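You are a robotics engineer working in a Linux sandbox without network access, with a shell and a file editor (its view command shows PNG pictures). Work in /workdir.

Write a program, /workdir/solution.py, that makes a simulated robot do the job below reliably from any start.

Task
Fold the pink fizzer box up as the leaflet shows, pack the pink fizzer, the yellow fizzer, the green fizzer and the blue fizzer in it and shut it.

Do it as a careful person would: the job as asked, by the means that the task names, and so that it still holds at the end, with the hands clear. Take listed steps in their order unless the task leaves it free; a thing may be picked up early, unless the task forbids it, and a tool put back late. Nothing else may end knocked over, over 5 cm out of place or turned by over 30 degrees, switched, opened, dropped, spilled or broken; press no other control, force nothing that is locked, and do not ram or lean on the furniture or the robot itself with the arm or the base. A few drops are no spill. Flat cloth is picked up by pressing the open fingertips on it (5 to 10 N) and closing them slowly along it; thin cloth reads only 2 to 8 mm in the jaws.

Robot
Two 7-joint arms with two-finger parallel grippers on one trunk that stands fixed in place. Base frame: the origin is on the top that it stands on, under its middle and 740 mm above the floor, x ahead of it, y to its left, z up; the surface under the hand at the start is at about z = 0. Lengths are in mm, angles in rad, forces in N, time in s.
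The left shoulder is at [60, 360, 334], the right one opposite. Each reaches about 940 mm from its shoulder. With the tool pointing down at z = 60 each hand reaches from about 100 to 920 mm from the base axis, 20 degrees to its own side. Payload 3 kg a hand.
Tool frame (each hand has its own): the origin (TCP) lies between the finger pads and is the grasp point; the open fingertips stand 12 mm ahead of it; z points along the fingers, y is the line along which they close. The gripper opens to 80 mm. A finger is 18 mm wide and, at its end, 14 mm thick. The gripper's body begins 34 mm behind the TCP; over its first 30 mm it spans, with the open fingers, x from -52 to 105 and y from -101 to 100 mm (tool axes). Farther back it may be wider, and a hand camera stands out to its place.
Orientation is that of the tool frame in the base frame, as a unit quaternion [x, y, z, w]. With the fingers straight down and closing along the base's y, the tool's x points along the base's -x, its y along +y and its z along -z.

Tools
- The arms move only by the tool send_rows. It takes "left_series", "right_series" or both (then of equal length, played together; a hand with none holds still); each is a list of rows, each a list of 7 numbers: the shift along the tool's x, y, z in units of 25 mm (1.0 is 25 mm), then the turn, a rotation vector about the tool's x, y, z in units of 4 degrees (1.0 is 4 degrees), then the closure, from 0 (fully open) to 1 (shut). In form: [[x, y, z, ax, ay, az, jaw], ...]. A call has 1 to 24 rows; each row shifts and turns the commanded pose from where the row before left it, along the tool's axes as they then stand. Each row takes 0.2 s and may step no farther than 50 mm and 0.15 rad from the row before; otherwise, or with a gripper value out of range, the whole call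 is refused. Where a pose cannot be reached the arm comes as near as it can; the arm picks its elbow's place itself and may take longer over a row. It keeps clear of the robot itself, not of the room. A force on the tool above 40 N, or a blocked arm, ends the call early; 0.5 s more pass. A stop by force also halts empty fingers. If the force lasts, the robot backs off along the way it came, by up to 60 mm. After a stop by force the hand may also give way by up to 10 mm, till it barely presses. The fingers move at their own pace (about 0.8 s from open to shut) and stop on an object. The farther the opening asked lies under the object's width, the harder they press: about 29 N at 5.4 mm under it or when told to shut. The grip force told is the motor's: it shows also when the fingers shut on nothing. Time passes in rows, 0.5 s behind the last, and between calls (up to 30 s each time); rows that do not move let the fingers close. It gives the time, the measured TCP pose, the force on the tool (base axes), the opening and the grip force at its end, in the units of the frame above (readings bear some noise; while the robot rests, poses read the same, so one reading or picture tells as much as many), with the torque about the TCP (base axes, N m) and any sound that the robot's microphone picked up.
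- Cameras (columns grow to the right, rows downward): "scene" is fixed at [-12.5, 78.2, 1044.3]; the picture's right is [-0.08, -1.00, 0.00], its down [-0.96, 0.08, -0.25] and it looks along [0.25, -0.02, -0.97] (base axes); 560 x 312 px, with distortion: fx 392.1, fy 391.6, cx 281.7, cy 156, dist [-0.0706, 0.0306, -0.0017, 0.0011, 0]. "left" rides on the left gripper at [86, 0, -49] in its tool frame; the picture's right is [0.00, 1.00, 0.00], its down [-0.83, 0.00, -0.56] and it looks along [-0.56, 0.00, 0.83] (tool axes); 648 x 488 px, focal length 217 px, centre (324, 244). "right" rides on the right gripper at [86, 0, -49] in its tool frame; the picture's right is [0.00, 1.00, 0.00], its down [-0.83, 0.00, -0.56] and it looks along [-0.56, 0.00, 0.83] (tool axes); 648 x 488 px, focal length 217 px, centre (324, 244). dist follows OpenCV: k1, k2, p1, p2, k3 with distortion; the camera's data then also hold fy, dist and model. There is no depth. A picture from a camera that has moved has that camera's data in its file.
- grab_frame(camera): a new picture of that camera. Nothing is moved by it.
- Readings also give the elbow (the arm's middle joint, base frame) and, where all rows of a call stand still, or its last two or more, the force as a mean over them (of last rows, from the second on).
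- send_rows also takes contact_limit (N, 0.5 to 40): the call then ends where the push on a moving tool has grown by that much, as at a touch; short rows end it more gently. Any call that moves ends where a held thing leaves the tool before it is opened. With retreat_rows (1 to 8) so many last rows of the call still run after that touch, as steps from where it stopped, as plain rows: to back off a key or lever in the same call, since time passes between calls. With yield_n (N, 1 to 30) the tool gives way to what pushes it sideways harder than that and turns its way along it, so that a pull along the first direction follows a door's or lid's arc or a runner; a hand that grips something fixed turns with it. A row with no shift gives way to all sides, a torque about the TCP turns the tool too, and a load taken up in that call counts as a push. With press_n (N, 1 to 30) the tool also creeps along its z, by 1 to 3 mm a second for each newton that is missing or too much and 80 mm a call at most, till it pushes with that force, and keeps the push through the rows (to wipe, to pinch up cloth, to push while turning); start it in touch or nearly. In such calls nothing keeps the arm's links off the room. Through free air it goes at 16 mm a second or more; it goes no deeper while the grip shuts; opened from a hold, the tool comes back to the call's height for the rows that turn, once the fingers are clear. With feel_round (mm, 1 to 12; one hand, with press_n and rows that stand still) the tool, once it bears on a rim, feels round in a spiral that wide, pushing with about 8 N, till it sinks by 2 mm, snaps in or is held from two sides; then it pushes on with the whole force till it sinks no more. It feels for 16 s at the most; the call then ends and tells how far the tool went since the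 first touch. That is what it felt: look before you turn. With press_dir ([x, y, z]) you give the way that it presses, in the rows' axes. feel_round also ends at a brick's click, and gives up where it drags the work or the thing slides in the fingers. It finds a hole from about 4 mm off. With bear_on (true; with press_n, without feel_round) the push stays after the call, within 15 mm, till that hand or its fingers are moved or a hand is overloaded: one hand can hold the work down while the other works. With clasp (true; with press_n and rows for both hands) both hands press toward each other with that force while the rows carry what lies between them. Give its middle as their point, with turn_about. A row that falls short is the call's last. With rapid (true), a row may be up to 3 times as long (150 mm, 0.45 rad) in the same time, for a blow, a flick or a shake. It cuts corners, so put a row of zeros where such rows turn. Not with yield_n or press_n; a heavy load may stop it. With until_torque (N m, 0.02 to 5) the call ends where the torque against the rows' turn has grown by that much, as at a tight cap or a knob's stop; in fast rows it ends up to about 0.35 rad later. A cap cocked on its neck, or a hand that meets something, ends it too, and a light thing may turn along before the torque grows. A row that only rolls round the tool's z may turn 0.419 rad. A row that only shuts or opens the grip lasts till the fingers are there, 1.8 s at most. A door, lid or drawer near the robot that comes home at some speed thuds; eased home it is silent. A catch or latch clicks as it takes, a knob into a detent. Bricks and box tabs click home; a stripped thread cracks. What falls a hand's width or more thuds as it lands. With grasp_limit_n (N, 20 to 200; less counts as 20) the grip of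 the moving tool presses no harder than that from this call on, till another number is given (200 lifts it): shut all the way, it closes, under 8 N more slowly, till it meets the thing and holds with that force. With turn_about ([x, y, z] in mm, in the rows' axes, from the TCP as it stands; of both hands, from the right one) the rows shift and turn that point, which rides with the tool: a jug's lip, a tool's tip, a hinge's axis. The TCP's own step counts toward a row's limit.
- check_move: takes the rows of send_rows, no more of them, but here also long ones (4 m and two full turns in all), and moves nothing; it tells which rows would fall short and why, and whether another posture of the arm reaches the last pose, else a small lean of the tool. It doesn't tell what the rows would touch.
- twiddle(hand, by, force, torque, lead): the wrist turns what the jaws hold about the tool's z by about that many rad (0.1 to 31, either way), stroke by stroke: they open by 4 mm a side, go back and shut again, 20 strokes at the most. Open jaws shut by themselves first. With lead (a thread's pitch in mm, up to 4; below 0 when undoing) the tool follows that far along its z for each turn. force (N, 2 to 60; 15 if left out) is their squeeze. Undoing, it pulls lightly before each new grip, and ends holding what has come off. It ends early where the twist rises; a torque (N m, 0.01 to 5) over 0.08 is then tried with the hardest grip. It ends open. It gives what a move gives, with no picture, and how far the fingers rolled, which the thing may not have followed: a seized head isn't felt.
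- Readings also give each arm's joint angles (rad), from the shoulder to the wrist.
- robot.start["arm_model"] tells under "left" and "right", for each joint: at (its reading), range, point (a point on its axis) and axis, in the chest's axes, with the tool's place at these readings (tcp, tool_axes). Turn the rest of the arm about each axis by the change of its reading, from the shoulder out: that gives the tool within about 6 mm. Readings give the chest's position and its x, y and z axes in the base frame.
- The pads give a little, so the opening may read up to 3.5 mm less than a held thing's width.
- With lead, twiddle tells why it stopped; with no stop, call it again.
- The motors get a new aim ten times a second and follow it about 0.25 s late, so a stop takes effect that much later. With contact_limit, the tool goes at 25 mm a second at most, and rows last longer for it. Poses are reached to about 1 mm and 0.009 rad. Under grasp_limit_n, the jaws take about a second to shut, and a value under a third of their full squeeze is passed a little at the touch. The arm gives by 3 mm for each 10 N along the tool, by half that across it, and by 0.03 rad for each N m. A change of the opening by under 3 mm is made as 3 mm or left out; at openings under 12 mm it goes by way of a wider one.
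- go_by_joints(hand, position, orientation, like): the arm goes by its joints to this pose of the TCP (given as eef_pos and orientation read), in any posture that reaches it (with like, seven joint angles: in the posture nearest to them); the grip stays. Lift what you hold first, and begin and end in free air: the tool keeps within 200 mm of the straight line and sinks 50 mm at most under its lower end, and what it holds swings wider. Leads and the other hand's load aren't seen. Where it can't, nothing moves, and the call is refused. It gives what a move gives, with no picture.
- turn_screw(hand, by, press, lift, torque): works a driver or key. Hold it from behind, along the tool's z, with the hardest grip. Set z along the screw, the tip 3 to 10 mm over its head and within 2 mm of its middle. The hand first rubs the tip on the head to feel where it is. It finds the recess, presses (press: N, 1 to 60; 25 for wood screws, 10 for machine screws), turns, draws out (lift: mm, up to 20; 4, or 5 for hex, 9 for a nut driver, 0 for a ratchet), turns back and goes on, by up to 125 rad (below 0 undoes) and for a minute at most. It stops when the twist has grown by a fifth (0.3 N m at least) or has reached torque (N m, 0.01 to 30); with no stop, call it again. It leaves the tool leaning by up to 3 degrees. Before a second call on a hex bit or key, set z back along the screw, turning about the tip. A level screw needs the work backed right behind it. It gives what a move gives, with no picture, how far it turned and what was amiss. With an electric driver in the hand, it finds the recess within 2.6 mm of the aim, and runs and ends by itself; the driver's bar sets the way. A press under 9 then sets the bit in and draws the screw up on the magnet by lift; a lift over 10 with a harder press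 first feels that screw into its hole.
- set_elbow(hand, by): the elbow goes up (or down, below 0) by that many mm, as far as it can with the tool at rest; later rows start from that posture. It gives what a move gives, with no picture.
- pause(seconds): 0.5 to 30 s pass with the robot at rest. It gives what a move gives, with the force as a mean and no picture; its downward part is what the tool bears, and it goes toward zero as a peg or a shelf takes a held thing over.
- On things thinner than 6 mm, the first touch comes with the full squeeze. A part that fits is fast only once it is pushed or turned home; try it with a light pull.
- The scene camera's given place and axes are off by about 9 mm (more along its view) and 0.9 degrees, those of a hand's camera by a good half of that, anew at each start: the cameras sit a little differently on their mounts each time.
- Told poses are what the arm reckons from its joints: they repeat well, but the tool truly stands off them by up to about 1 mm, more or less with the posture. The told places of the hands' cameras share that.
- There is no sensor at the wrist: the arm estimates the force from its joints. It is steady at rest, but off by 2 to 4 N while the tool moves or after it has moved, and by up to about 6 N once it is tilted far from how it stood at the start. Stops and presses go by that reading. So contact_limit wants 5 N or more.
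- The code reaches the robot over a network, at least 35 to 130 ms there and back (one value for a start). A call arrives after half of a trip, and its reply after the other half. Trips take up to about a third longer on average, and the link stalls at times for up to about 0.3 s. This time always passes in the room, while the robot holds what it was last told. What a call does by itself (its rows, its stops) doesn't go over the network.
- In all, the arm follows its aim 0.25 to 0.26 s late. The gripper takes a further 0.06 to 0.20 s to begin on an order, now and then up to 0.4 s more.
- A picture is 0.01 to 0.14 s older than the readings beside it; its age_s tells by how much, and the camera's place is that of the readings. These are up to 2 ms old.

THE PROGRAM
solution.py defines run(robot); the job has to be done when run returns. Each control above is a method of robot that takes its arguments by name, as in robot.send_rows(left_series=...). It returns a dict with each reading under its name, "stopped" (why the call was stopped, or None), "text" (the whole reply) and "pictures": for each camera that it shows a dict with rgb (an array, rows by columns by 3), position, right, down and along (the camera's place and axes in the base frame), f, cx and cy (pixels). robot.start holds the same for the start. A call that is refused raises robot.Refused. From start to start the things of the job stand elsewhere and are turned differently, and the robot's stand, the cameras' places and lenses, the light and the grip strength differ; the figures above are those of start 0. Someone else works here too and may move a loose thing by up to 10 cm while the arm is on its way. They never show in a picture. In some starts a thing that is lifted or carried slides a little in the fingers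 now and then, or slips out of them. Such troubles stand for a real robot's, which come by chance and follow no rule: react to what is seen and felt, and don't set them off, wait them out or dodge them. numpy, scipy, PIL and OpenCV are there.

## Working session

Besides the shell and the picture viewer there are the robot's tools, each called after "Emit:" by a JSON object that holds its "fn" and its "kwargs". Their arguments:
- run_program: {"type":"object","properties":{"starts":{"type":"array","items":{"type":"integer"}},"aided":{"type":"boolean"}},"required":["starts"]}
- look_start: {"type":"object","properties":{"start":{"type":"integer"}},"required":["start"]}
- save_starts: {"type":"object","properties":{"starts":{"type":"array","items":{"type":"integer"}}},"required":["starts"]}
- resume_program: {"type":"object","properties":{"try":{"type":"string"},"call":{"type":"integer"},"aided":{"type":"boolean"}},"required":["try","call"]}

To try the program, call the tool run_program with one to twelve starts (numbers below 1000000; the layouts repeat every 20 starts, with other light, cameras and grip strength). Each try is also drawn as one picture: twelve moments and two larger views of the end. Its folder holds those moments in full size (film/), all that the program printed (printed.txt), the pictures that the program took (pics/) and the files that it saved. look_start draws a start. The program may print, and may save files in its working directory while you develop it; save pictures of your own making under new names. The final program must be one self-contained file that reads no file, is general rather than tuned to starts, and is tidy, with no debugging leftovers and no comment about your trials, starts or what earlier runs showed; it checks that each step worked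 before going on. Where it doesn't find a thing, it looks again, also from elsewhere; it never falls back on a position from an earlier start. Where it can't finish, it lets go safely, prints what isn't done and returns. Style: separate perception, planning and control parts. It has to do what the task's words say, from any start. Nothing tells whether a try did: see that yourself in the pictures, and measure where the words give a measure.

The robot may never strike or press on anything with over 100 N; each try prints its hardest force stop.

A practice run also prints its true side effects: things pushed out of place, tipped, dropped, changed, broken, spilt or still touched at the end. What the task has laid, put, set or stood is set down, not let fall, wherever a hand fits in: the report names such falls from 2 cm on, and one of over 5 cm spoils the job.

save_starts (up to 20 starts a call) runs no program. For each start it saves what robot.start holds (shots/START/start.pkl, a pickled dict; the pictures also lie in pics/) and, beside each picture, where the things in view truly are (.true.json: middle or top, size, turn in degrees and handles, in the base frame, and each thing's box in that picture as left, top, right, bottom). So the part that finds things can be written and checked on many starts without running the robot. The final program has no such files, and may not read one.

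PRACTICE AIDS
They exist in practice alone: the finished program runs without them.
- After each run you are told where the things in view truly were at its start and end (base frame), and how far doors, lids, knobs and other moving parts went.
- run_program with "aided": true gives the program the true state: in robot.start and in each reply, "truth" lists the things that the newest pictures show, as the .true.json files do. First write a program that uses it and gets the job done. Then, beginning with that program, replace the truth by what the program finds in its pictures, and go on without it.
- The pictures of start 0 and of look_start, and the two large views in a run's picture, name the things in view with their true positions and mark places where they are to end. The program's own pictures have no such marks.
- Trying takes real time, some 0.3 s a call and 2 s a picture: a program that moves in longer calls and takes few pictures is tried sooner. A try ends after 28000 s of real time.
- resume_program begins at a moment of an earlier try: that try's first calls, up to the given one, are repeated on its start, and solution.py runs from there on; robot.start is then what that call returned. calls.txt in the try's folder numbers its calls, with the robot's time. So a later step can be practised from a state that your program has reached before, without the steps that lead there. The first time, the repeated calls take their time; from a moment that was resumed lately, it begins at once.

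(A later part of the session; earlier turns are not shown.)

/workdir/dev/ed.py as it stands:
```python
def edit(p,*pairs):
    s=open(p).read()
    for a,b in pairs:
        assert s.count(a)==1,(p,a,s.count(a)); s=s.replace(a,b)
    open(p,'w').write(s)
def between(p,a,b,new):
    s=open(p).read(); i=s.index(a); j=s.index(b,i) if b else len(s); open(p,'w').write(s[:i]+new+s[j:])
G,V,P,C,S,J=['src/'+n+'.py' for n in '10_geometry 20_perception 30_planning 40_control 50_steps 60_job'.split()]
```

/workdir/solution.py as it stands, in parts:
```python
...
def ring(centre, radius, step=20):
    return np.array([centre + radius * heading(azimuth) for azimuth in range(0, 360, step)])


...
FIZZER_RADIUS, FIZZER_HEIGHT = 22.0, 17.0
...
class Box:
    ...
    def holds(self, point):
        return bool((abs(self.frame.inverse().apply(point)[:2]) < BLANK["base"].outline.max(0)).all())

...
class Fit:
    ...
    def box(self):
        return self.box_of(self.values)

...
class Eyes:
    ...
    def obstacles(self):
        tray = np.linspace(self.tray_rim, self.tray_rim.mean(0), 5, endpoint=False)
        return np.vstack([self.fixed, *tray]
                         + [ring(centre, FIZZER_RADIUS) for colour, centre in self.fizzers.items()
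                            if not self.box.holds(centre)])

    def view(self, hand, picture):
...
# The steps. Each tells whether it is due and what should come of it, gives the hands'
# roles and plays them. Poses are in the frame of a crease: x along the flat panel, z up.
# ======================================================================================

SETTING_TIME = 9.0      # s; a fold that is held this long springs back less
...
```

```bash
cd /workdir && sed -n 366,680p src/50_steps.py
```

```text
    LIFT = 31.0

    def __init__(self, name, word):
        self.name, self.side, self.title = name, f"{word} side", f"raising the {name}"
        self.front, sign = name == "front wall", 1 if word == "right" else -1
        if self.front:
            self.strip, self.end, self.aside, self.run_up = 92.0, 70.0, 52 * sign, 20.0
            self.pinch, self.stations = pinch_at(45 * sign, 8 * sign), [(325, -205, 180)]
        else:
            self.strip, self.end, self.aside, self.run_up = 181.0, 95.0, -45 * sign, 46.0
            self.pinch, self.stations = pinch_at(-10 * sign, -15 * sign), [(335, -130, 185)]

    def outcome(self, box):
        return box.folded({self.name: 31} if self.front else {self.name: 41, "lid": 8})

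    def due(self, box, tries):
        return box.folds[self.name] + box.curl / 2 < 14 if self.front else box.folds[self.name] < 24

    def under(self, angle):
        x, z = self.strip * cosd(angle) - 8, max(12, self.strip * sind(angle) - 9)
        if self.front:
            return flanks_at(x, z, 20, 10).moved(y=self.aside)
        upright = np.interp(angle, (25, 85), (0, 1))
        return finger_at(x + 9 * upright, self.aside, z + 2 - 21 * upright, 27)

    def roles(self, box):
        return [Role(BLANK[self.name].frame,
                     [self.under(0).moved(x=self.run_up), self.under(self.end / 2), self.under(self.end)]),
                Role(BLANK[self.side].frame, [self.pinch])]

    def play(self, box, worker, holder):
        take_wall(holder, self.pinch)
        ready = self.under(0).moved(x=self.run_up)
        together({holder: [self.pinch.moved(z=self.LIFT)], worker: [ready.moved(z=12)]}, step=12)
        log('  lifted', *[TRUTH.get('pink fizzer box ' + n, {}).get('centre') for n in ('inner wall', 'lid flap')])  # DEV
        worker.go(ready, self.under(0), step=5)
        arc = [self.under(angle) for angle in np.linspace(np.degrees(34 / self.strip), self.end, 14)]
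        try:
            together({holder: [self.pinch], worker: arc[:1]}, step=4, contact_limit=18)
        except Halted as halt:
            raise Trouble("the box has slid in the fingers") from halt
        worker.go(*arc)
        if not self.front:
            worker.drive.wait(SETTING_TIME)
        st('  raised', worker, holder)  # DEV
        worker.go(*[pose.moved(x=10) for pose in arc[::-1]])
        leave_wall(holder)


class RollFront:
    """Stands the front wall up, rolls the inner wall over the ears and clicks its tabs home.

    The other hand keeps one side upright, or else the ears would stand too high.
    """

    title = "rolling the front wall over"
    stations = [(342, -205, 174)]

    def __init__(self, word):
        self.side, self.sign = f"{word} side", 1 if word == "right" else -1

    def outcome(self, box):
        return box.folded({name: 90 for name in CREASES if "side" in name or "front" in name}
                          | {"wall top": 86, "inner wall": 94})

    def due(self, box, tries):
        folds = box.folds
        return folds["front wall"] < 80 or folds["wall top"] + folds["inner wall"] < 160

    @staticmethod
    def pushing(wall, curl):
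        """A finger's back on the inner wall, which curls further once the front wall is upright."""
        wall, slope = min(wall, 90), wall + curl
        x, z, _ = 43 * heading(wall) + 49.5 * heading(slope) - 13 * heading(max(slope, 75))
        return back_at(x, max(14, z + CARD / 2), 20, np.interp(wall, (45, 85), (0, 44)))

    @staticmethod
    def tucking(dip):
        """The outer pad on the front wall, the inner one on the inner wall."""
        radius, roll = np.interp(dip, (0, 30), (30, 37)), np.interp(dip, (0, 45), (15, 0))
        x = -7 - radius * cosd(dip) - CARD / 2 * sind(dip)
        width = (2 - x) / cosd(roll)
        return tool_at((x, 0, max(16, 44.5 - radius * sind(dip))), 90, 0, roll, width,
                       (0, -width / 2, TIP))

    PINCH, RIDGE = pinch_at(0).moved(x=-3.5), tool_at((-6, 0, HEIGHT), 90, width=0)
    ROCKING = [tool_at((-3.5 + 0.26 * roll, 0, 16 + 0.3 * roll), 90, 0, roll, 0) for roll in (3, 6, 9, 12, 12)]

    def roles(self, box):
        start = self.pushing(min(box.folds["front wall"], 80), box.curl)
        return [Role(BLANK["front wall"].frame @ Pose((0, -52 * self.sign, 0)),
                     [start.moved(x=16), self.tucking(15), self.tucking(45), self.PINCH],
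                     manners(leans=(0, 12)) + manners([90 + 90 * self.sign], [-12])),
                Role(BLANK[self.side].frame, [pinch_at(45 * self.sign, 8 * self.sign)])]

    def play(self, box, worker, holder):
        wall, curl = min(box.folds["front wall"], 80), box.curl
        take_wall(holder, self.roles(box)[1].keys[0])
        if curl < 95:
            start = self.pushing(wall, curl)
            worker.go(start.moved(x=16, z=10), start.moved(x=12), step=12)
            worker.go(*[self.pushing(angle, 1.2 * curl) for angle in np.linspace(wall, 180 - 1.2 * curl, 36)])
        else:
            worker.go(self.tucking(0).moved(x=8 + 43 * cosd(wall), z=2), self.tucking(0), step=5)
        st('  tipped', worker, holder)  # DEV
        worker.drive.heard = ""
        for dip in range(15, 91, 15):
            with suppress(Halted):
                worker.go(self.tucking(dip - 7), self.tucking(dip), step=3, despite=["left the tool"])
        for _ in range(3):
            self.latch(worker)
            if "click" in worker.drive.heard:
                break
        leave_wall(holder)
        worker.grip(30)
        if "click" not in worker.drive.heard:
            worker.go(self.tucking(30).moved(x=25), step=5)
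            raise Trouble("the tabs did not click home")
        worker.go(self.RIDGE.moved(z=14).opened(30))
        worker.grip(0)
        worker.press(self.RIDGE, 20)
        st('  pressed', worker)  # DEV

    def latch(self, hand):
        """Rocking outward eases the tabs along the floor to their slots; then the pads rub them down."""
        for _ in range(3):
            with suppress(Halted):
                hand.go(self.PINCH, self.PINCH, despite=["left the tool"])
                st('  tucked', hand)  # DEV
                if hand.pose.width < 10:
                    break
                hand.go(*self.ROCKING, despite=["left the tool"])
                st('  rocked', hand)  # DEV
        hand.grip(6.5)
        for _ in range(5):
            if "click" not in hand.drive.heard and hand.force[2] < 26:
                hand.go(hand.aim.moved(z=-3), step=1)
        st('  rubbed', hand)  # DEV
        hand.go(hand.pose.opened(6.5))


class Pack:
    """Takes a fizzer by its rim and sets it down in the box.

    The hand leans where it doesn't reach the fizzer otherwise; the box's floor levels it again.
    """

    SLOTS = np.array([(30, 28), (-30, 28), (30, -22), (-30, -22)])
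    stations = [(320, -90, 192)]
    CARRY = 80.0

    def __init__(self, eyes, colour, grasp, slot):
        self.eyes, self.colour, self.grasp, self.slot = eyes, colour, grasp, slot
        self.title = f"packing the {colour} fizzer"

    @classmethod
    def misplaced(cls, eyes):
        """The fizzers that lie in the box, but in the way of the lid or of those still to come."""
        places = {colour: eyes.box.frame.inverse().apply(centre)[:2]
                  for colour, centre in eyes.fizzers.items() if eyes.box.holds(centre)}
        return [colour for colour, place in places.items() if abs(place[0]) > 49 or not -39 < place[1] < 46
                or len(places) < len(COLOURS) and (abs(place - cls.SLOTS.mean(0)) < (17, 15)).any()]

    @classmethod
    def choices(cls, eyes, planner, colour, spare=0):
        """In the box the fingers stand diagonally, between the other fizzers."""
        box, others = eyes.box, [centre for name, centre in eyes.fizzers.items() if name != colour]
        walls = [point * (1, 1, part) for point in box.edge_points(6) if point[2] < 50 for part in (0.3, 0.6, 1)]
        around = np.vstack([walls, box.edge_points(6)] + [ring(centre + 6 * UP, FIZZER_RADIUS) for centre in others])
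        slots = np.vstack([cls.SLOTS + outward * np.sign(cls.SLOTS) for outward in (0, 4, 8, 12)])
        x, y = slots[np.minimum(cKDTree(box.frame.inverse().apply(others)[:, :2]).query(slots)[0], 47).argmax()]
        return [cls(eyes, colour, grasp, tool_at((x, y, CARD + 5), slant * np.sign(x) - 90, width=0))
                for grasp in plan_grasps(planner, eyes.fizzers[colour], around, eyes.tray_rim, spare)
                for slant in (-38, 38)[:1 + (y < 0)]]

    def outcome(self, box):
        return box

    def keys(self, box):
        """The way leads well past the shoulder and in over the front wall, clear of the raised lid."""
        place, lifted = box.frame @ self.slot, self.grasp.raised_to(self.CARRY).opened(0)
        x, y, _ = box.frame.inverse().apply(lifted.p)
        ahead = lifted.moved(*box.frame.R[:, 1] * -max(y, 0) * (abs(x) > 80))
        ahead = ahead.moved(x=max(0, 310 - ahead.p[0]) * (abs(ahead.p[1]) > 380))
        over = place.raised_to(self.CARRY)
        return [self.grasp, lifted, ahead, ahead.toward(over, 0.4), over, place]

    def roles(self, box):
        return [Role(box.frame.inverse(), [key.raised_to(60) for key in self.keys(box)], manners([0]))]

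    def play(self, box, hand):
        _, *carry, place = self.keys(box)
        origin = self.pick(hand)
        try:
            hand.go(*carry, step=20)
            hand.go(place.moved(z=24), step=12)
            st('  over', hand)  # DEV
            if hand.touch(place.moved(z=-9)) > 16:
                hand.touch(place, 12)
            st('  set', hand)  # DEV
            if hand.pose.p[2] > place.p[2] + 12 or not self.in_fingers(hand):
                raise Trouble(f"the {self.colour} fizzer did not get to the box's floor")
        except Trouble:
            if self.in_fingers(hand):
                with suppress(Halted):
                    hand.go(hand.aim.raised_to(self.CARRY), *carry[1::-1], origin.moved(z=24), step=20)
                hand.touch(hand.aim.moved(z=TIP - hand.aim.p[2]))
                self.release(hand)
            raise
        self.release(hand)

    @staticmethod
    def in_fingers(hand):
        return abs(hand.pose.width - 2 * FIZZER_RADIUS) < 10

    def pick(self, hand):
        """Looks again from close by, and grips the fizzer. Returns where."""
        self.eyes.unsure.add(self.colour)
        self.eyes.sight([self.eyes.view(hand.name, hand.drive.picture(hand.name))], self.colour)
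        shift = (self.eyes.fizzers[self.colour] - self.grasp.p)[:2]
        if self.colour in self.eyes.unsure or np.linalg.norm(shift) > 12:
            raise Trouble(f"the {self.colour} fizzer is no longer where it was")
        self.eyes.unsure.add(self.colour)
        grasp = self.grasp.moved(*shift)
        hand.go(grasp.moved(z=28), step=20)
        if hand.touch(grasp, 12) > 7:
            raise Trouble(f"the fingers did not get down beside the {self.colour} fizzer")
        hand.go(grasp.raised_to(hand.pose.p[2] + 0.5))
        st('  down', hand)  # DEV
        hand.grip(0)
        st('  gripped', hand)  # DEV
        if not self.in_fingers(hand):
            hand.grip(grasp.width)
            raise Trouble(f"the {self.colour} fizzer is not in the fingers")
        return hand.aim

    def release(self, hand):
        self.eyes.fizzers[self.colour] = hand.pose.p
        hand.go(hand.pose.opened(0))
        hand.grip(51)
        hand.go(hand.aim.raised_to(self.CARRY), step=10)


class Shut:
    """One hand brings the lid over from behind; the other holds the box, then tucks the flap in.

    It is the flap, springing against the inner wall, that keeps the lid shut.
    """

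    title = "shutting the lid"
    stations = [(310, -90, 195)]

    def __init__(self, word):
        self.sign = 1 if word == "right" else -1

    def outcome(self, box):
        return box.folded({"back wall": 87, "lid": 93, "lid flap": 86, "left lid wing": 93, "right lid wing": 93})

    def due(self, box, tries):
        return box.folds["back wall"] + box.folds["lid"] < 174

    @staticmethod
    def pushing(slope):
        """A finger's back on the outside of the lid."""
        wall, radius = min(slope - 8, 90), np.interp(slope, (50, 95, 140), (130, 104, 96))
        return back_at(43 * cosd(wall) + radius * cosd(slope) + CARD / 2 * sind(slope),
                       43 * sind(wall) + radius * sind(slope) + CARD / 2 * (1 - cosd(slope)), 30)

    @staticmethod
    def cupping(gape, squeeze=0.0):
        """One pad behind the back wall, the other finger on the lid."""
        return pad_at(CARD / 2 - squeeze, 36, gape + 6.5)

    def guiding(self, x, z):
        return finger_at(x, 52 * self.sign, z, 32)

    def roles(self, box):
        slope = min(box.folds["back wall"] + box.folds["lid"], 140)
        return [Role(BLANK["back wall"].frame @ Pose((0, -52 * self.sign, 0)),
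                     [self.pushing(slope - 8).moved(x=25), self.pushing(110), self.cupping(24),
                      self.cupping(0)]),
                Role(BLANK["front wall"].frame, [self.guiding(-16, 56), self.guiding(30, 105)],
                     manners([0]), hand_gap=-60)]

    def play(self, box, closer, guide):
        slope = min(box.folds["back wall"] + box.folds["lid"], 140)
        guide.press(self.guiding(-16, 56), 16)
        st('  held', guide)  # DEV
        closer.go(*[self.pushing(angle) for angle in np.arange(slope - 8, 141, 4)], step=20)
        closer.drive.picture(closer.name)  # DEV
        st('  over', closer, guide)  # DEV
        guide.go(self.guiding(-16, 62), self.guiding(38, 64), self.guiding(38, 108), step=14)
        closer.go(self.pushing(146), self.cupping(32, -14), self.cupping(24, -9), self.cupping(22), step=6)
        st('  cupped', closer, guide)  # DEV
        together({guide: [self.guiding(6, 100), self.guiding(-2, 78), self.guiding(-14, 69)],
                  closer: [self.cupping(22), self.cupping(22), self.cupping(21, 3)]}, step=6)
        st('  flap', closer, guide)  # DEV
        together({guide: [self.guiding(-15, 62)], closer: [self.cupping(17, 4)]}, step=2)
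        st('  flap', closer, guide)  # DEV
        together({guide: [self.guiding(-14, 58)], closer: [self.cupping(11, 4)]}, step=1.5)
        st('  flap', closer, guide)  # DEV
        together({guide: [self.guiding(10, 60)], closer: [self.cupping(10)]}, step=4)
        st('  in', closer, guide)  # DEV
        guide.go(self.guiding(10, 34), self.guiding(1.5, 34), step=8)
        for gape in (5, 0, -4):
            closer.go(self.cupping(gape, 3), step=1.5)
            st('  gape%d' % gape, closer, guide)  # DEV
        closer.drive.wait(SETTING_TIME)
        together({guide: [self.guiding(20, 40)], closer: [self.cupping(4, -8).moved(z=15)]}, step=3)
        st('  free', closer, guide)  # DEV
```

```bash
cd /workdir && cat dev/shim.py dev/f0.py dev/tail.py; python3 -m pyflakes --version; python3 -m pycodestyle --version; python3 -m flake8 --version; ls runs/115_start138
```

```text
# ---------------------------------------------------------------- development only
import pickle, time, traceback
np.set_printoptions(precision=1,suppress=True,linewidth=200)
LOG=open('log.txt','w')
def log(*a): print(*a,file=LOG,flush=True)
SH={'left side':'Ls','right side':'Rs','left front ear':'LFe','right front ear':'RFe','left back ear':'LBe','right back ear':'RBe','front wall':'fw','wall top':'wt','inner wall':'iw','back wall':'bw','lid':'lid','left lid wing':'Lw','right lid wing':'Rw','lid flap':'fl'}
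CALLS=[]; NC=[0]; TRUTH={}; LOOKS=[]; SHOWN={}
def note(r):
    for t in r.get('truth',[]): TRUTH[t['name']]=t
def true_box():
    t=TRUTH['pink fizzer box']
    return Box(*t['centre'][:2],t['yaw'],{n:TRUTH.get('pink fizzer box '+n,{}).get('now',90. if 'ear' in n and TRUTH.get('pink fizzer box front wall',{}).get('now',0)>80 else 0.) for n in CREASES})
def true_obstacles(T):
    P=[np.array([(730,y,z) for y in range(-700,700,25) for z in range(0,600,25)],float)]
    for n,t in T.items():
        if n.startswith('pink fizzer box') or 'size' not in t: continue
        a,b,h=t['size']; F=on_table(*t['centre'][:2],t['yaw']); h=t['foot_top_z'][1]
        X,Y=[v.ravel() for v in np.meshgrid(np.linspace(-a/2,a/2,int(a/15)+2),np.linspace(-b/2,b/2,41 if h>200 else int(b/15)+2))]
        P.append(F.apply(np.c_[X,Y,h*(1-abs(Y)/(b/2)) if h>200 else h+0*X]))
    c=(576,-122) if T.get('fizzer tray',{'centre':[0,0]})['centre'][1]>480 else (605,-370)
    P+=[np.array(ring((*c,z),r)) for r,z in((105,10),(80,35),(45,50))]
    return np.vstack(P)
def st(tag,*hands,pt=(0,0,12),full=False):
    b=true_box() if 'pink fizzer box' in TRUTH else Box(0,0,0); t=TRUTH.get('pink fizzer box',dict(centre=(0,0,0),yaw=0,tilt=0)); now={SH[n]:round(v) for n,v in b.folds.items()}; now['box']='%d,%d,%d/%d/%d'%(*t['centre'],t['yaw'],t['tilt'])
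    o=['%s=%s'%(k,v) for k,v in now.items() if (SHOWN.get(k)!=v if k=='box' else abs(SHOWN.get(k,0)-v)>1)]; SHOWN.update({k:now[k] for k in now if '%s=%s'%(k,now[k]) in o})
    log(tag,*['%s%s w%.0f F%s'%(h.name[0],h.pose.apply(pt if h is hands[0] else (0,0,12)),h.pose.width,h.force.round().astype(int)) for h in hands],*o)
_call=Drive._call
def call(s,control,**kw):
    NC[0]+=1
    try: _call(s,control,**kw)
    except Halted as e: log('   HALT n=%d'%NC[0],str(e).replace(' out of reach, approached as far as the arm can','')[:100],*[s.force(h).round().astype(int) for h in HANDS if 'force' in str(e)]); raise
    finally:
        note(s.reading); CALLS.append((('rows' if 'left_series' in kw or 'right_series' in kw else 'other'),kw,s.postures(),{h:(s.pose(h).p,s.pose(h).R) for h in HANDS},{h:s.force(h) for h in HANDS},NC[0]))
        for l in s.reading.get('text','').split('\n'):
            if not l.startswith(('left_','right_','chest','time_s','left joints','right joints','stops so','stopped in','left hand','right hand')): log('   !',l.replace(' out of reach, approached as far as the arm can','')[:130])
Drive._call=call
def picture(s,c):
    NC[0]+=1; r=s.robot.grab_frame(camera=c); note(r); p=r['pictures'][c]
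    pickle.dump(dict(hand=c,tag=TAG[0],pic={k:(cv2.imencode('.png',v)[1] if k=='rgb' else v) for k,v in p.items()},truth=dict(TRUTH),seen=[t['name'] for t in r.get('truth',[])],
        reading={k:v for k,v in s.reading.items() if k not in('pictures','truth','text','arm_model')}),SHOTS); SHOTS.flush()
    return p
TAG=['']; SHOTS=open('shots.pkl','wb')
Drive.picture=picture
class TrueEyes:
    def __init__(s,start): note(start)
    def look(s,drive):
        TAG[0]='look'
        pics={c:{k:v for k,v in drive.picture(c).items() if k!='rgb'} for c in HANDS}
        LOOKS.append(dict(pics=pics,truth=dict(TRUTH),reading={k:v for k,v in drive.reading.items() if k not in('pictures','truth','text')})); pickle.dump(LOOKS,open('looks.pkl','wb'))
        s.obstacles=true_obstacles(TRUTH); st('look t=%.0f n=%d'%(drive.reading['time_s'],NC[0]),full=True)
        s.fizzers={c:np.array(TRUTH[c+' fizzer']['centre']) for c in COLOURS}; t=TRUTH['fizzer tray']
        s.tray_rim=on_table(*t['centre'][:2],t['yaw']).apply([p for a in range(-78,79,6) for b in(-78,78) for p in((a,b,11),(b,a,11))])
        return true_box()
    def spot(s,drive,hand,c):
        TAG[0]='spot '+c; drive.picture(hand); return np.array(TRUTH[c+' fizzer']['centre'])
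def fz():
    F=true_box().frame.inverse(); log('   fizzers',*['%s%s/%d'%(c[0],F.apply(TRUTH[c+' fizzer']['centre']).round().astype(int),TRUTH[c+' fizzer']['tilt']) for c in COLOURS])
if 'Eyes' not in globals(): Eyes=TrueEyes
def jq(job):
    q=job.drive.postures(); A=job.planner.arms; S={h:A[h].spheres(q[h]) for h in HANDS}
    log('   gap %.0f'%arm_gaps(*S.values()),*['%s m%.2f room %.0f'%(h[0],A[h].margin(q[h]),job.planner.clearance(S[h])) for h in HANDS])
def mn(m):
    y=m.R[:,1]; return 'abcd'[round(np.degrees(np.arctan2(-y[0],y[1]))/90)%4]+('' if m.R[2,2]>.99 else '+-'[int(m.R[2,0]>0)])
def seen(b,sure):
    o='seen n=%d %.2f (%d,%d,%d)'%(NC[0],sure,b.x,b.y,b.yaw%360)
    new={SH[n]:round(v) for n,v in b.folds.items() if abs(v-LAST.get(SH[n],0))>2.5}; LAST.update(new); o+=''.join(' %s=%d'%i for i in new.items())
    if TRUTH:
        T=true_box(); o+=' | err %s'%wrap(b.place-T.place)+''.join(' %s%+d'%(SH[n],b.folds[n]-T.folds[n]) for n in CREASES if abs(b.folds[n]-T.folds[n])>(5 if n!='wall top' else 13))
    log(o)
LAST={}; STATE=None; STATES={}
_look,_survey=Job.look,Job.survey
def save(j):
    e=j.eyes; STATES[NC[0]]=dict(n=NC[0],mounts={h:(m.p,m.R) for h,m in e.mounts.items()},box=(*e.box.place,e.box.folds),tray_rim=e.tray_rim,fixed=e.fixed.astype(np.float32),fizzers=dict(e.fizzers),set_down=set(j.set_down),left=len(j.stages),truth=dict(TRUTH))
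    pickle.dump(STATES,open('states.pkl','wb'))
def look(j,x,f):
    TAG[0]='look'; _look(j,x,f); TAG[0]='hover'; save(j)
    if f: log('   fizzers',*['%s%s'%(c[0],j.eyes.box.frame.inverse().apply(j.eyes.fizzers[c])[:2].round().astype(int)) for c in COLOURS])
def survey(j):
    if STATE: return j.look(j.eyes.box,False)
    TAG[0]='survey'; _survey(j); TAG[0]='hover'; seen(j.eyes.box,1); save(j)
Job.look,Job.survey=look,survey
def restore(j,S):
    e=j.eyes; e.mounts={h:Pose(*m) for h,m in S['mounts'].items()}; e.box=Box(*S['box']); e.tray_rim,e.fixed,e.fizzers,j.set_down=S['tray_rim'],S['fixed'],dict(S['fizzers']),S['set_down']
    e.unsure=set(); j.planner.set_obstacles(e.obstacles)
def resume(j,stages):
    j.stages=stages
    if STATE:
        restore(j,STATE); NC[0]=STATE['n']
        if 'truth' in j.drive.reading: TRUTH.update(STATE['truth'])
        for k in list(stages)[:-STATE['left']]: del stages[k]
    note(j.drive.reading)
_run=run
def run(robot):
    try: _run(robot)
    except Exception: log(''.join(traceback.format_exc().splitlines(True)[-5:]))
    pickle.dump(CALLS,open('calls.pkl','wb'))
calls.pkl
calls.txt
film
film.png
log.txt
pics
printed.txt
shots.pkl
solution.py
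states.pkl
python3.13: No module named pyflakes
python3.13: No module named pycodestyle
python3.13: No module named flake8
```

```bash
cd /workdir && cat > dev/fin <<'EOF'
python3 - <<'PY'
import glob,ast,re,collections
parts=[''.join(l for l in open(p) if '# DEV' not in l).strip('\n') for p in sorted(glob.glob('/workdir/src/[1-6]*.py'))]
s='\n\n\n'.join(parts)+'\n'
open('/workdir/solution.py','w').write(s)
t=ast.parse(s)
L=s.split('\n'); print(len(L),'lines; longest',max(map(len,L)),[i+1 for i,l in enumerate(L) if len(l)>120 or l!=l.rstrip()])
loads=collections.Counter([n.id for n in ast.walk(t) if isinstance(n,ast.Name) and isinstance(n.ctx,ast.Load)]+[n.attr for n in ast.walk(t) if isinstance(n,ast.Attribute) and isinstance(n.ctx,ast.Load)])
defs=set()
for n in ast.walk(t):
    if isinstance(n,(ast.FunctionDef,ast.ClassDef)): defs.add(n.name)
    elif isinstance(n,ast.alias): defs.add((n.asname or n.name).split('.')[0])
    elif isinstance(n,ast.Name) and isinstance(n.ctx,ast.Store): defs.add(n.id)
    elif isinstance(n,ast.Attribute) and isinstance(n.ctx,ast.Store): defs.add(n.attr)
print('unused',[d for d in defs if not loads[d] and not d.startswith('_')])
for f in ast.walk(t):
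    if isinstance(f,ast.FunctionDef):
        st={n.id for n in ast.walk(f) if isinstance(n,ast.Name) and isinstance(n.ctx,ast.Store)}|{a.arg for a in f.args.args}
        ld={n.id for n in ast.walk(f) if isinstance(n,ast.Name) and isinstance(n.ctx,ast.Load)}
        u=st-ld-{'_','self','cls'}
        if u: print(' local',f.lineno,f.name,u)
import builtins
args={a.arg for n in ast.walk(t) if isinstance(n,ast.arguments) for a in n.args+n.kwonlyargs+[x for x in (n.vararg,n.kwarg) if x]}
print('undefined',{n.id for n in ast.walk(t) if isinstance(n,ast.Name) and isinstance(n.ctx,ast.Load)}-defs-args-set(dir(builtins)))
PY
EOF
sh dev/fin; sed -n '/n=29[0-9]/,/n=34[0-9]/p' runs/115_start133/log.txt | head -50; grep -n "hand on\|other arm" runs/115_*/log.txt | head -30
```

```text
2210 lines; longest 118 []
unused ['run']
 local 742 obstacles {'colour'}
 local 1452 roles {'box'}
 local 1457 play {'box'}
 local 1504 roles {'box'}
 local 1508 play {'box'}
 local 1543 roles {'box'}
 local 1547 play {'box'}
 local 1737 due {'tries'}
 local 1747 roles {'box'}
 local 1752 play {'box'}
 local 1785 due {'tries'}
 local 1969 due {'tries'}
undefined {'halt', 'trouble', 'refusal'}
runs/115_start123/log.txt:99:   HALT n=302 left hand: row 1 (row 1: the arm would meet the other arm; short by 9.0 mm and 0.052 rad)
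runs/115_start123/log.txt:107:   HALT n=313 left hand: row 1 (row 1: the arm would meet the other arm; short by 10.0 mm and 0.052 rad)
runs/115_start128/log.txt:136:   HALT n=399 left hand: row 1 (row 1: the arm would meet the other arm; short by 8.0 mm and 0.035 rad)
runs/115_start136/log.txt:122:   HALT n=369 left hand: row 1 (row 1: the arm would meet the other arm; short by 10.0 mm and 0.052 rad)
runs/115_start136/log.txt:130:   HALT n=380 left hand: row 1 (row 1: the arm would meet the other arm; short by 9.0 mm and 0.035 rad)
runs/115_start138/log.txt:26:   HALT n=98 stopped in row 13 (left hand): the arm was blocked (hand on something outside); the commanded pose i
runs/115_start138/log.txt:29:   HALT n=101 stopped in row 2 (left hand): the arm was blocked (hand on something outside); the commanded pose is
runs/115_start138/log.txt:33:   HALT n=109 stopped in row 10 (left hand): the arm was blocked (hand on something outside); the commanded pose i
runs/115_start138/log.txt:34:   HALT n=110 stopped in row 3 (left hand): the arm was blocked (hand on something outside); the commanded pose is
runs/115_start138/log.txt:35:   HALT n=111 stopped in row 3 (left hand): the arm was blocked (hand on something outside); the commanded pose is
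runs/115_start138/log.txt:37:   HALT n=113 stopped in row 4 (left hand): the arm was blocked (hand on something outside); the commanded pose is
runs/115_start138/log.txt:38:   HALT n=114 stopped in row 1 (left hand): the arm was blocked (hand on something outside); the commanded pose is
runs/115_start138/log.txt:46:   HALT n=127 left hand: row 1 (row 1: the arm would meet the other arm; short by 12.0 mm and 0.0 rad)
```

```bash
cd /workdir && sed -n '1,/n=1[5-6][0-9]/p' runs/115_start138/log.txt | cut -c1-170 | tail -75
```

```text
seen n=17 1.00 (308,-162,235) | err [ 0.5 -0.3 -0.3]
== taking the cloth off the blank [40. 25. 12.] rc lc-
   gap 33 l m1.02 room 88 r m0.57 room 83
   stayed [ 0.2  0.2 -0. ] 0.95
   HALT n=24 stopped in row 19 (right hand): the force on the tool changed by as much as was asked; the commanded [-1 -1  0] [ 0 -1  4]
  pinched r[ 1.8 -2.2 12.1] w14 F[ 2 -5 11] l[-0.9  2.8  3.6] w80 F[-3 -4 22] box=309,-166,2/-122/0
  pulled r[39.5 24.8 22.1] w12 F[0 0 2] l[2.2 1.7 3.5] w80 F[ 2 -3 21] box=310,-158,2/-128/0
seen n=40 0.99 (310,-157,231) | err [ 0.4 -0.8 -0.3]
seen n=57 1.00 (309,-158,231) | err [-0.2 -1.2 -0.1]
   slide 21 18 to [ 319.3 -182.8  178. ] in 2 tested 4 1 level 0.8 22
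== shoving the blank to where the arms have room [ 44.3 -15.1 -37.6] ra la
   gap 187 l m0.44 room inf r m0.64 room 82
   stayed [-0.2 -0.2  0.1] 0.96
  shoved r[121.9 204.1   4. ] w80 F[0 0 1] box=267,-186,2/-165/0
seen n=72 0.99 (266,-187,195) | err [-0.8 -1.1  0.1]
   slide 5 7 to [ 331.2 -180.7  176.2] in 1 tested 1 1 level 0.8 22
== shoving the blank to where the arms have room [-64.4  10.8 -19. ] lc ra
   gap 107 l m0.62 room 36 r m0.46 room inf
   stayed [ 3.9 -0.1  0.2] 0.97
  shoved l[ -15.6 -103.1    3.1] w80 F[1 0 0] box=334,-182,2/178/0
seen n=86 0.99 (333,-182,177) | err [-0.5 -0.5 -0. ]
== folding the left side up  rc lc
   gap 25 l m0.80 room 60 r m0.37 room inf
   stayed [ 1.3  0.6 -0.6] 0.97
  push -27 -0.2 r[26.6  0.4  2.5] w80 F[27 -1  1] Ls=3 box=318,-181,2/178/0
   HALT n=98 stopped in row 13 (left hand): the arm was blocked (hand on something outside); the commanded pose i
  up r[13.6  0.1 18.2] w80 F[ 0 -1  2] Ls=8 box=321,-182,2/178/0
  up r[10.5  0.3 22.7] w80 F[ 1 -1  2]
   HALT n=101 stopped in row 2 (left hand): the arm was blocked (hand on something outside); the commanded pose is
   resync left [-9.8  0.2 -1.1] [-2.2  0.1  0.1] 0.5
  prised box=322,-182,2/178/0
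  push -27 0.1 r[28.   0.8  4.2] w80 F[27  0  5] Ls=12 box=320,-184,2/177/0
   HALT n=109 stopped in row 10 (left hand): the arm was blocked (hand on something outside); the commanded pose i
   HALT n=110 stopped in row 3 (left hand): the arm was blocked (hand on something outside); the commanded pose is
   HALT n=111 stopped in row 3 (left hand): the arm was blocked (hand on something outside); the commanded pose is
  up r[14.1  0.1 18.3] w80 F[8 0 4] Ls=28 box=309,-185,2/177/0
   HALT n=113 stopped in row 4 (left hand): the arm was blocked (hand on something outside); the commanded pose is
   HALT n=114 stopped in row 1 (left hand): the arm was blocked (hand on something outside); the commanded pose is
  up r[11.9  0.4 24.1] w80 F[6 1 2] Rs=2 Ls=23 box=306,-184,6/178/3
   resync left [-24.1  -1.6  -1. ] [-7.   1.   2.4] 1.5
  prised Ls=11 box=310,-185,2/177/0
  push -62 0.8 r[-5.1  0.7  1.8] w80 F[10  1  4] Rs=0 Ls=13 box=286,-187,2/177/0
   TROUBLE the pad slid over the left side
   resync left [ -0.1   0.9 -53.9] [-5.   0.2  0.3] 0.7
   resync right [  1.3   0.4 -41.7] [ 2.7  0.2 -0.2] 0.3
   HALT n=127 left hand: row 1 (row 1: the arm would meet the other arm; short by 12.0 mm and 0.0 rad)
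   HALT n=130 refused: it found no way there; nothing moved
seen n=133 0.99 (281,-188,176) Ls=11 | err [-0.4 -1.5 -0.2]
== folding the left side up  rc+ lc
   gap 62 l m0.80 room 23 r m0.41 room inf
   stayed [ 0.8  0.5 -0.3] 0.98
  fold r[20.3  0.7 26.5] w41 F[ 8 -1  3] l[90.4  0.7  0.9] w48 F[12  0  3] Ls=45 box=272,-187,2/178/0
seen n=150 0.99 (275,-188,176) Ls=18 | err [-1.1 -1.1 -0.1]
```

```bash
cd /workdir && python3 - <<'EOF'
exec(open('dev/ed.py').read())
edit(V,('''        return np.vstack([self.fixed, *tray]
                         + [ring(centre, FIZZER_RADIUS) for colour, centre in self.fizzers.items()
                            if not self.box.holds(centre)])
''','''        loose = [ring(centre, FIZZER_RADIUS) for centre in self.fizzers.values() if not self.box.holds(centre)]
        return np.vstack([self.fixed, *tray, *loose])
'''))
edit(S,('''# roles and plays them. Poses are in the frame of a crease: x along the flat panel, z up.
''','''# roles and plays them. Poses are in the frame of a crease: x along the flat panel, z up.
# A step's stations are places (x, y, yaw) of the box at which the two arms have most room.
'''))
EOF
sh dev/fin; grep -n "DEV\|log(\| st(\|truth\|TRUTH" solution.py; cp solution.py w/final_a.py
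```

```text
2210 lines; longest 118 []
unused ['run']
 local 1452 roles {'box'}
 local 1457 play {'box'}
 local 1504 roles {'box'}
 local 1508 play {'box'}
 local 1543 roles {'box'}
 local 1547 play {'box'}
 local 1737 due {'tries'}
 local 1747 roles {'box'}
 local 1752 play {'box'}
 local 1785 due {'tries'}
 local 1969 due {'tries'}
undefined {'trouble', 'halt', 'refusal'}
672:        top, cell = np.log(light * (0.2 + likeness)), grid[1, 0, 0] - grid[0, 0, 0]
```

Emit:
{"fn": "run_program", "kwargs": {"starts": [140,141,144,145,146,150,151,153,155,157,158,159]}}

```text
start 140: the program ran to its end; ended at 1373 s after 712 calls; force stops 0; side effects: none; picture: runs/116_start140/film.png
truly, at the start (base frame, mm): pink fizzer box middle [265.0, -109.0, 2.0], turned 48.0 degrees; pink fizzer middle [311.0, 288.0, 13.0], turned 170.0 degrees; pink fizzer box inside top [264.0, -108.0, 3.0], turned 48.0 degrees; yellow fizzer middle [236.0, 302.0, 13.0], turned 170.0 degrees; green fizzer middle [298.0, 214.0, 13.0], turned 170.0 degrees; blue fizzer middle [223.0, 227.0, 13.0], turned 170.0 degrees; fizzer box leaflet middle [563.0, 171.0, 133.0], turned -86.0 degrees; pink fizzer box right front ear middle [407.0, -98.0, 2.0], turned to -0.0 degrees (shut 90.0, open 0.0); pink fizzer box right side middle [334.0, -32.0, 2.0], turned to 0.0 degrees (shut 90.0, open 0.0); pink fizzer box right back ear middle [263.0, 31.0, 2.0], turned to 0.0 degrees (shut 90.0, open 0.0)
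truly, at the end (base frame, mm): pink fizzer box inside top [310.0, -88.0, 3.0], turned -162.0 degrees; pink fizzer box back wall middle [333.0, -158.0, 23.0], turned to 87.0 degrees (shut 90.0, open 0.0); pink fizzer box lid middle [311.0, -94.0, 45.0], turned to 92.6 degrees (shut 90.0, open 0.0); pink fizzer box wall top middle [287.0, -19.0, 45.0], turned to 87.2 degrees (shut 90.0, open 0.0); fizzer box leaflet middle [563.0, 171.0, 133.0], turned -86.0 degrees; pink fizzer box left lid wing middle [383.0, -67.0, 29.0], turned to 92.5 degrees (shut 90.0, open 0.0); pink fizzer box front wall middle [286.0, -16.0, 23.0], turned to 89.3 degrees (shut 90.0, open 0.0); pink fizzer box left side middle [387.0, -61.0, 23.0], turned to 89.6 degrees (shut 90.0, open 0.0); pink fizzer box lid flap middle [289.0, -27.0, 28.0], turned to 86.8 degrees (shut 90.0, open 0.0); pink fizzer box inner wall middle [288.0, -23.0, 24.0], turned to 91.8 degrees (shut 90.0, open 0.0); fizzer tray middle [267.0, 259.0, 6.0], turned 170.0 degrees; pink fizzer box right lid wing middle [237.0, -115.0, 29.0], turned to 87.4 degrees (shut 90.0, open 0.0); pink fizzer box right side middle [231.0, -112.0, 23.0], turned to 89.5 degrees (shut 90.0, open 0.0); purple t-shirt middle [574.0, -417.0, 27.0], its own corners (two of the hem, then the upper outer ends) [[545.0, -432.0, 6.0], [570.0, -439.0, 1.0], [634.0, -508.0, 1.0], [549.0, -321.0, 2.0]], the middle of its top edge [620.0, -405.0, 2.0], 22% lying open
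truly, parts that move: pink fizzer box right front ear turns from 90 (shut) to 0 (open) degrees: -0 at the start, -1 to 143.2 on the way, 89.5 at the end; pink fizzer box right side turns from 90 (shut) to 0 (open) degrees: 0 at the start, 0 to 135.1 on the way, 89.5 at the end; pink fizzer box right back ear turns from 90 (shut) to 0 (open) degrees: 0 at the start, -1 to 148 on the way, 89.3 at the end; pink fizzer box inner wall turns from 90 (shut) to 0 (open) degrees: 0 at the start, 0 to 108.7 on the way, 91.8 at the end; pink fizzer box wall top turns from 90 (shut) to 0 (open) degrees: -0 at the start, -0.1 to 97.1 on the way, 87.2 at the end; pink fizzer box front wall turns from 90 (shut) to 0 (open) degrees: -0 at the start, -0 to 91.4 on the way, 89.3 at the end; pink fizzer box left front ear turns from 90 (shut) to 0 (open) degrees: -0 at the start, -7.4 to 149.6 on the way, 89.5 at the end; pink fizzer box left side turns from 90 (shut) to 0 (open) degrees: 0 at the start, 0 to 139.7 on the way, 89.6 at the end
The box is folded, packed and shut.

start 141: the program ran to its end; ended at 1694 s after 865 calls; force stops 4, the hardest at 48 N; side effects: none; picture: runs/116_start141/film.png
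truly, at the start (base frame, mm): pink fizzer box middle [313.0, -117.0, 2.0], turned 25.0 degrees; pink fizzer middle [204.0, 296.0, 13.0], turned -60.0 degrees; pink fizzer box inside top [313.0, -116.0, 3.0], turned 25.0 degrees; yellow fizzer middle [242.0, 231.0, 13.0], turned -60.0 degrees; green fizzer middle [269.0, 335.0, 13.0], turned -60.0 degrees; blue fizzer middle [308.0, 269.0, 13.0], turned -60.0 degrees; fizzer box leaflet middle [572.0, 153.0, 133.0], turned -87.0 degrees; pink fizzer box right back ear middle [366.0, 13.0, 2.0], turned to 0.0 degrees (shut 90.0, open 0.0); pink fizzer box right side middle [407.0, -73.0, 2.0], turned to 0.0 degrees (shut 90.0, open 0.0); pink fizzer box right lid wing middle [316.0, 94.0, 2.0], turned to 0.0 degrees (shut 90.0, open 0.0); pink fizzer box right front ear middle [448.0, -161.0, 2.0], turned to -0.0 degrees (shut 90.0, open 0.0); pink fizzer box back wall middle [272.0, -31.0, 2.0], turned to -0.0 degrees (shut 90.0, open 0.0); pink fizzer box lid middle [233.0, 51.0, 2.0], turned to 0.0 degrees (shut 90.0, open 0.0); pink fizzer box lid flap middle [197.0, 129.0, 2.0], turned to 0.0 degrees (shut 90.0, open 0.0); pink fizzer box front wall middle [355.0, -204.0, 2.0], turned to -0.0 degrees (shut 90.0, open 0.0); pink fizzer box wall top middle [365.0, -226.0, 2.0], turned to -0.0 degrees (shut 90.0, open 0.0)
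truly, at the end (base frame, mm): pink fizzer box middle [328.0, -151.0, 2.0], turned 175.0 degrees; pink fizzer middle [302.0, -169.0, 12.0], turned -1.0 degrees; pink fizzer box inside top [328.0, -152.0, 3.0], turned 175.0 degrees; yellow fizzer middle [348.0, -173.0, 12.0], turned -176.0 degrees; green fizzer middle [304.0, -123.0, 12.0], turned 2.0 degrees; blue fizzer middle [350.0, -123.0, 12.0], turned -94.0 degrees; pink fizzer box lid flap middle [318.0, -272.0, 154.0], turned to 61.2 degrees (shut 90.0, open 0.0); pink fizzer box left lid wing middle [396.0, -267.0, 80.0], turned to 90.6 degrees (shut 90.0, open 0.0); pink fizzer box lid middle [318.0, -276.0, 75.0], turned to 75.1 degrees (shut 90.0, open 0.0); pink fizzer box left back ear middle [381.0, -220.0, 23.0], turned to 103.4 degrees (shut 90.0, open 0.0); pink fizzer box right lid wing middle [243.0, -254.0, 80.0], turned to 90.5 degrees (shut 90.0, open 0.0); pink fizzer box left side middle [410.0, -157.0, 23.0], turned to 89.5 degrees (shut 90.0, open 0.0); pink fizzer box wall top middle [334.0, -80.0, 45.0], turned to 90.2 degrees (shut 90.0, open 0.0); pink fizzer box back wall middle [321.0, -246.0, 4.0], turned to 7.0 degrees (shut 90.0, open 0.0); pink fizzer box right back ear middle [265.0, -211.0, 23.0], turned to 103.4 degrees (shut 90.0, open 0.0); fizzer box leaflet middle [572.0, 153.0, 133.0], turned -87.0 degrees
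truly, parts that move: pink fizzer box right back ear turns from 90 (shut) to 0 (open) degrees: 0 at the start, -1.8 to 172 on the way, 103.4 at the end; pink fizzer box right side turns from 90 (shut) to 0 (open) degrees: 0 at the start, -0.1 to 135.7 on the way, 89.6 at the end; pink fizzer box right lid wing turns from 90 (shut) to 0 (open) degrees: 0 at the start, 0 to 152.1 on the way, 90.5 at the end; pink fizzer box right front ear turns from 90 (shut) to 0 (open) degrees: -0 at the start, -1.7 to 144.5 on the way, 89.5 at the end; pink fizzer box back wall turns from 90 (shut) to 0 (open) degrees: -0 at the start, -1.4 to 35.6 on the way, 7 at the end; pink fizzer box lid turns from 90 (shut) to 0 (open) degrees: 0 at the start, -0.1 to 128.7 on the way, 75.1 at the end; pink fizzer box lid flap turns from 90 (shut) to 0 (open) degrees: 0 at the start, 0 to 105.3 on the way, 61.2 at the end; pink fizzer box front wall turns from 90 (shut) to 0 (open) degrees: -0 at the start, -0.1 to 90.7 on the way, 89.3 at the end
While shutting the lid: stopped in row 21 (right hand): the force on the tool passed its limit at 46 N (the readings are from after the stop); the commanded pose is now the measured one
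While shutting the lid: stopped in row 5 (left hand): the force on the tool passed its limit at 48 N (the readings are from after the stop); the commanded pose is now the measured one
While dragging the box to where the arms have room: stopped in row 4 (right hand): the force on the tool passed its limit at 40 N (the readings are from after the stop); the commanded pose is now the measured one
While raising the back wall: stopped in row 4 (left hand): the force on the tool passed its limit at 40 N (the readings are from after the stop); the commanded pose is now the measured one
Stopped, because raising the back wall did not work. Not done: the lid is not shut.

start 144: the program ran to its end; ended at 1292 s after 654 calls; force stops 0; side effects: none; picture: runs/116_start144/film.png
truly, at the start (base frame, mm): pink fizzer box middle [332.0, -112.0, 2.0], turned 158.0 degrees; pink fizzer middle [304.0, 299.0, 13.0], turned -144.0 degrees; pink fizzer box inside top [331.0, -113.0, 3.0], turned 158.0 degrees; yellow fizzer middle [242.0, 255.0, 13.0], turned -144.0 degrees; green fizzer middle [348.0, 237.0, 13.0], turned -144.0 degrees; blue fizzer middle [286.0, 193.0, 13.0], turned -144.0 degrees; fizzer box leaflet middle [571.0, 227.0, 133.0], turned -84.0 degrees; pink fizzer box left front ear middle [464.0, -60.0, 2.0], turned to -0.0 degrees (shut 90.0, open 0.0); fizzer tray middle [295.0, 246.0, 6.0], turned -144.0 degrees; pink fizzer box inner wall middle [387.0, 23.0, 2.0], turned to 0.0 degrees (shut 90.0, open 0.0); pink fizzer box left side middle [427.0, -151.0, 2.0], turned to 0.0 degrees (shut 90.0, open 0.0); pink fizzer box wall top middle [378.0, 0.0, 2.0], turned to -0.0 degrees (shut 90.0, open 0.0); pink fizzer box front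 wall middle [368.0, -23.0, 2.0], turned to -0.0 degrees (shut 90.0, open 0.0)
truly, at the end (base frame, mm): pink fizzer box inside top [328.0, -78.0, 3.0], turned -171.0 degrees; pink fizzer box back wall middle [339.0, -151.0, 23.0], turned to 87.1 degrees (shut 90.0, open 0.0); pink fizzer box wall top middle [318.0, -6.0, 45.0], turned to 85.8 degrees (shut 90.0, open 0.0); pink fizzer box lid middle [329.0, -83.0, 44.0], turned to 93.2 degrees (shut 90.0, open 0.0); pink fizzer box front wall middle [317.0, -3.0, 23.0], turned to 89.3 degrees (shut 90.0, open 0.0); pink fizzer box lid flap middle [319.0, -14.0, 27.0], turned to 86.2 degrees (shut 90.0, open 0.0); pink fizzer box inner wall middle [318.0, -10.0, 24.0], turned to 93.2 degrees (shut 90.0, open 0.0); pink fizzer box left side middle [409.0, -64.0, 23.0], turned to 89.6 degrees (shut 90.0, open 0.0); fizzer tray middle [293.0, 246.0, 6.0], turned -144.0 degrees; fizzer box leaflet middle [571.0, 227.0, 133.0], turned -84.0 degrees; pink fizzer box right lid wing middle [254.0, -92.0, 28.0], turned to 94.3 degrees (shut 90.0, open 0.0); pink fizzer box right side middle [247.0, -88.0, 23.0], turned to 89.4 degrees (shut 90.0, open 0.0); purple t-shirt middle [626.0, -372.0, 31.0], its own corners (two of the hem, then the upper outer ends) [[594.0, -383.0, 9.0], [620.0, -390.0, 1.0], [684.0, -458.0, 1.0], [599.0, -272.0, 2.0]], the middle of its top edge [670.0, -355.0, 2.0], 21% lying open
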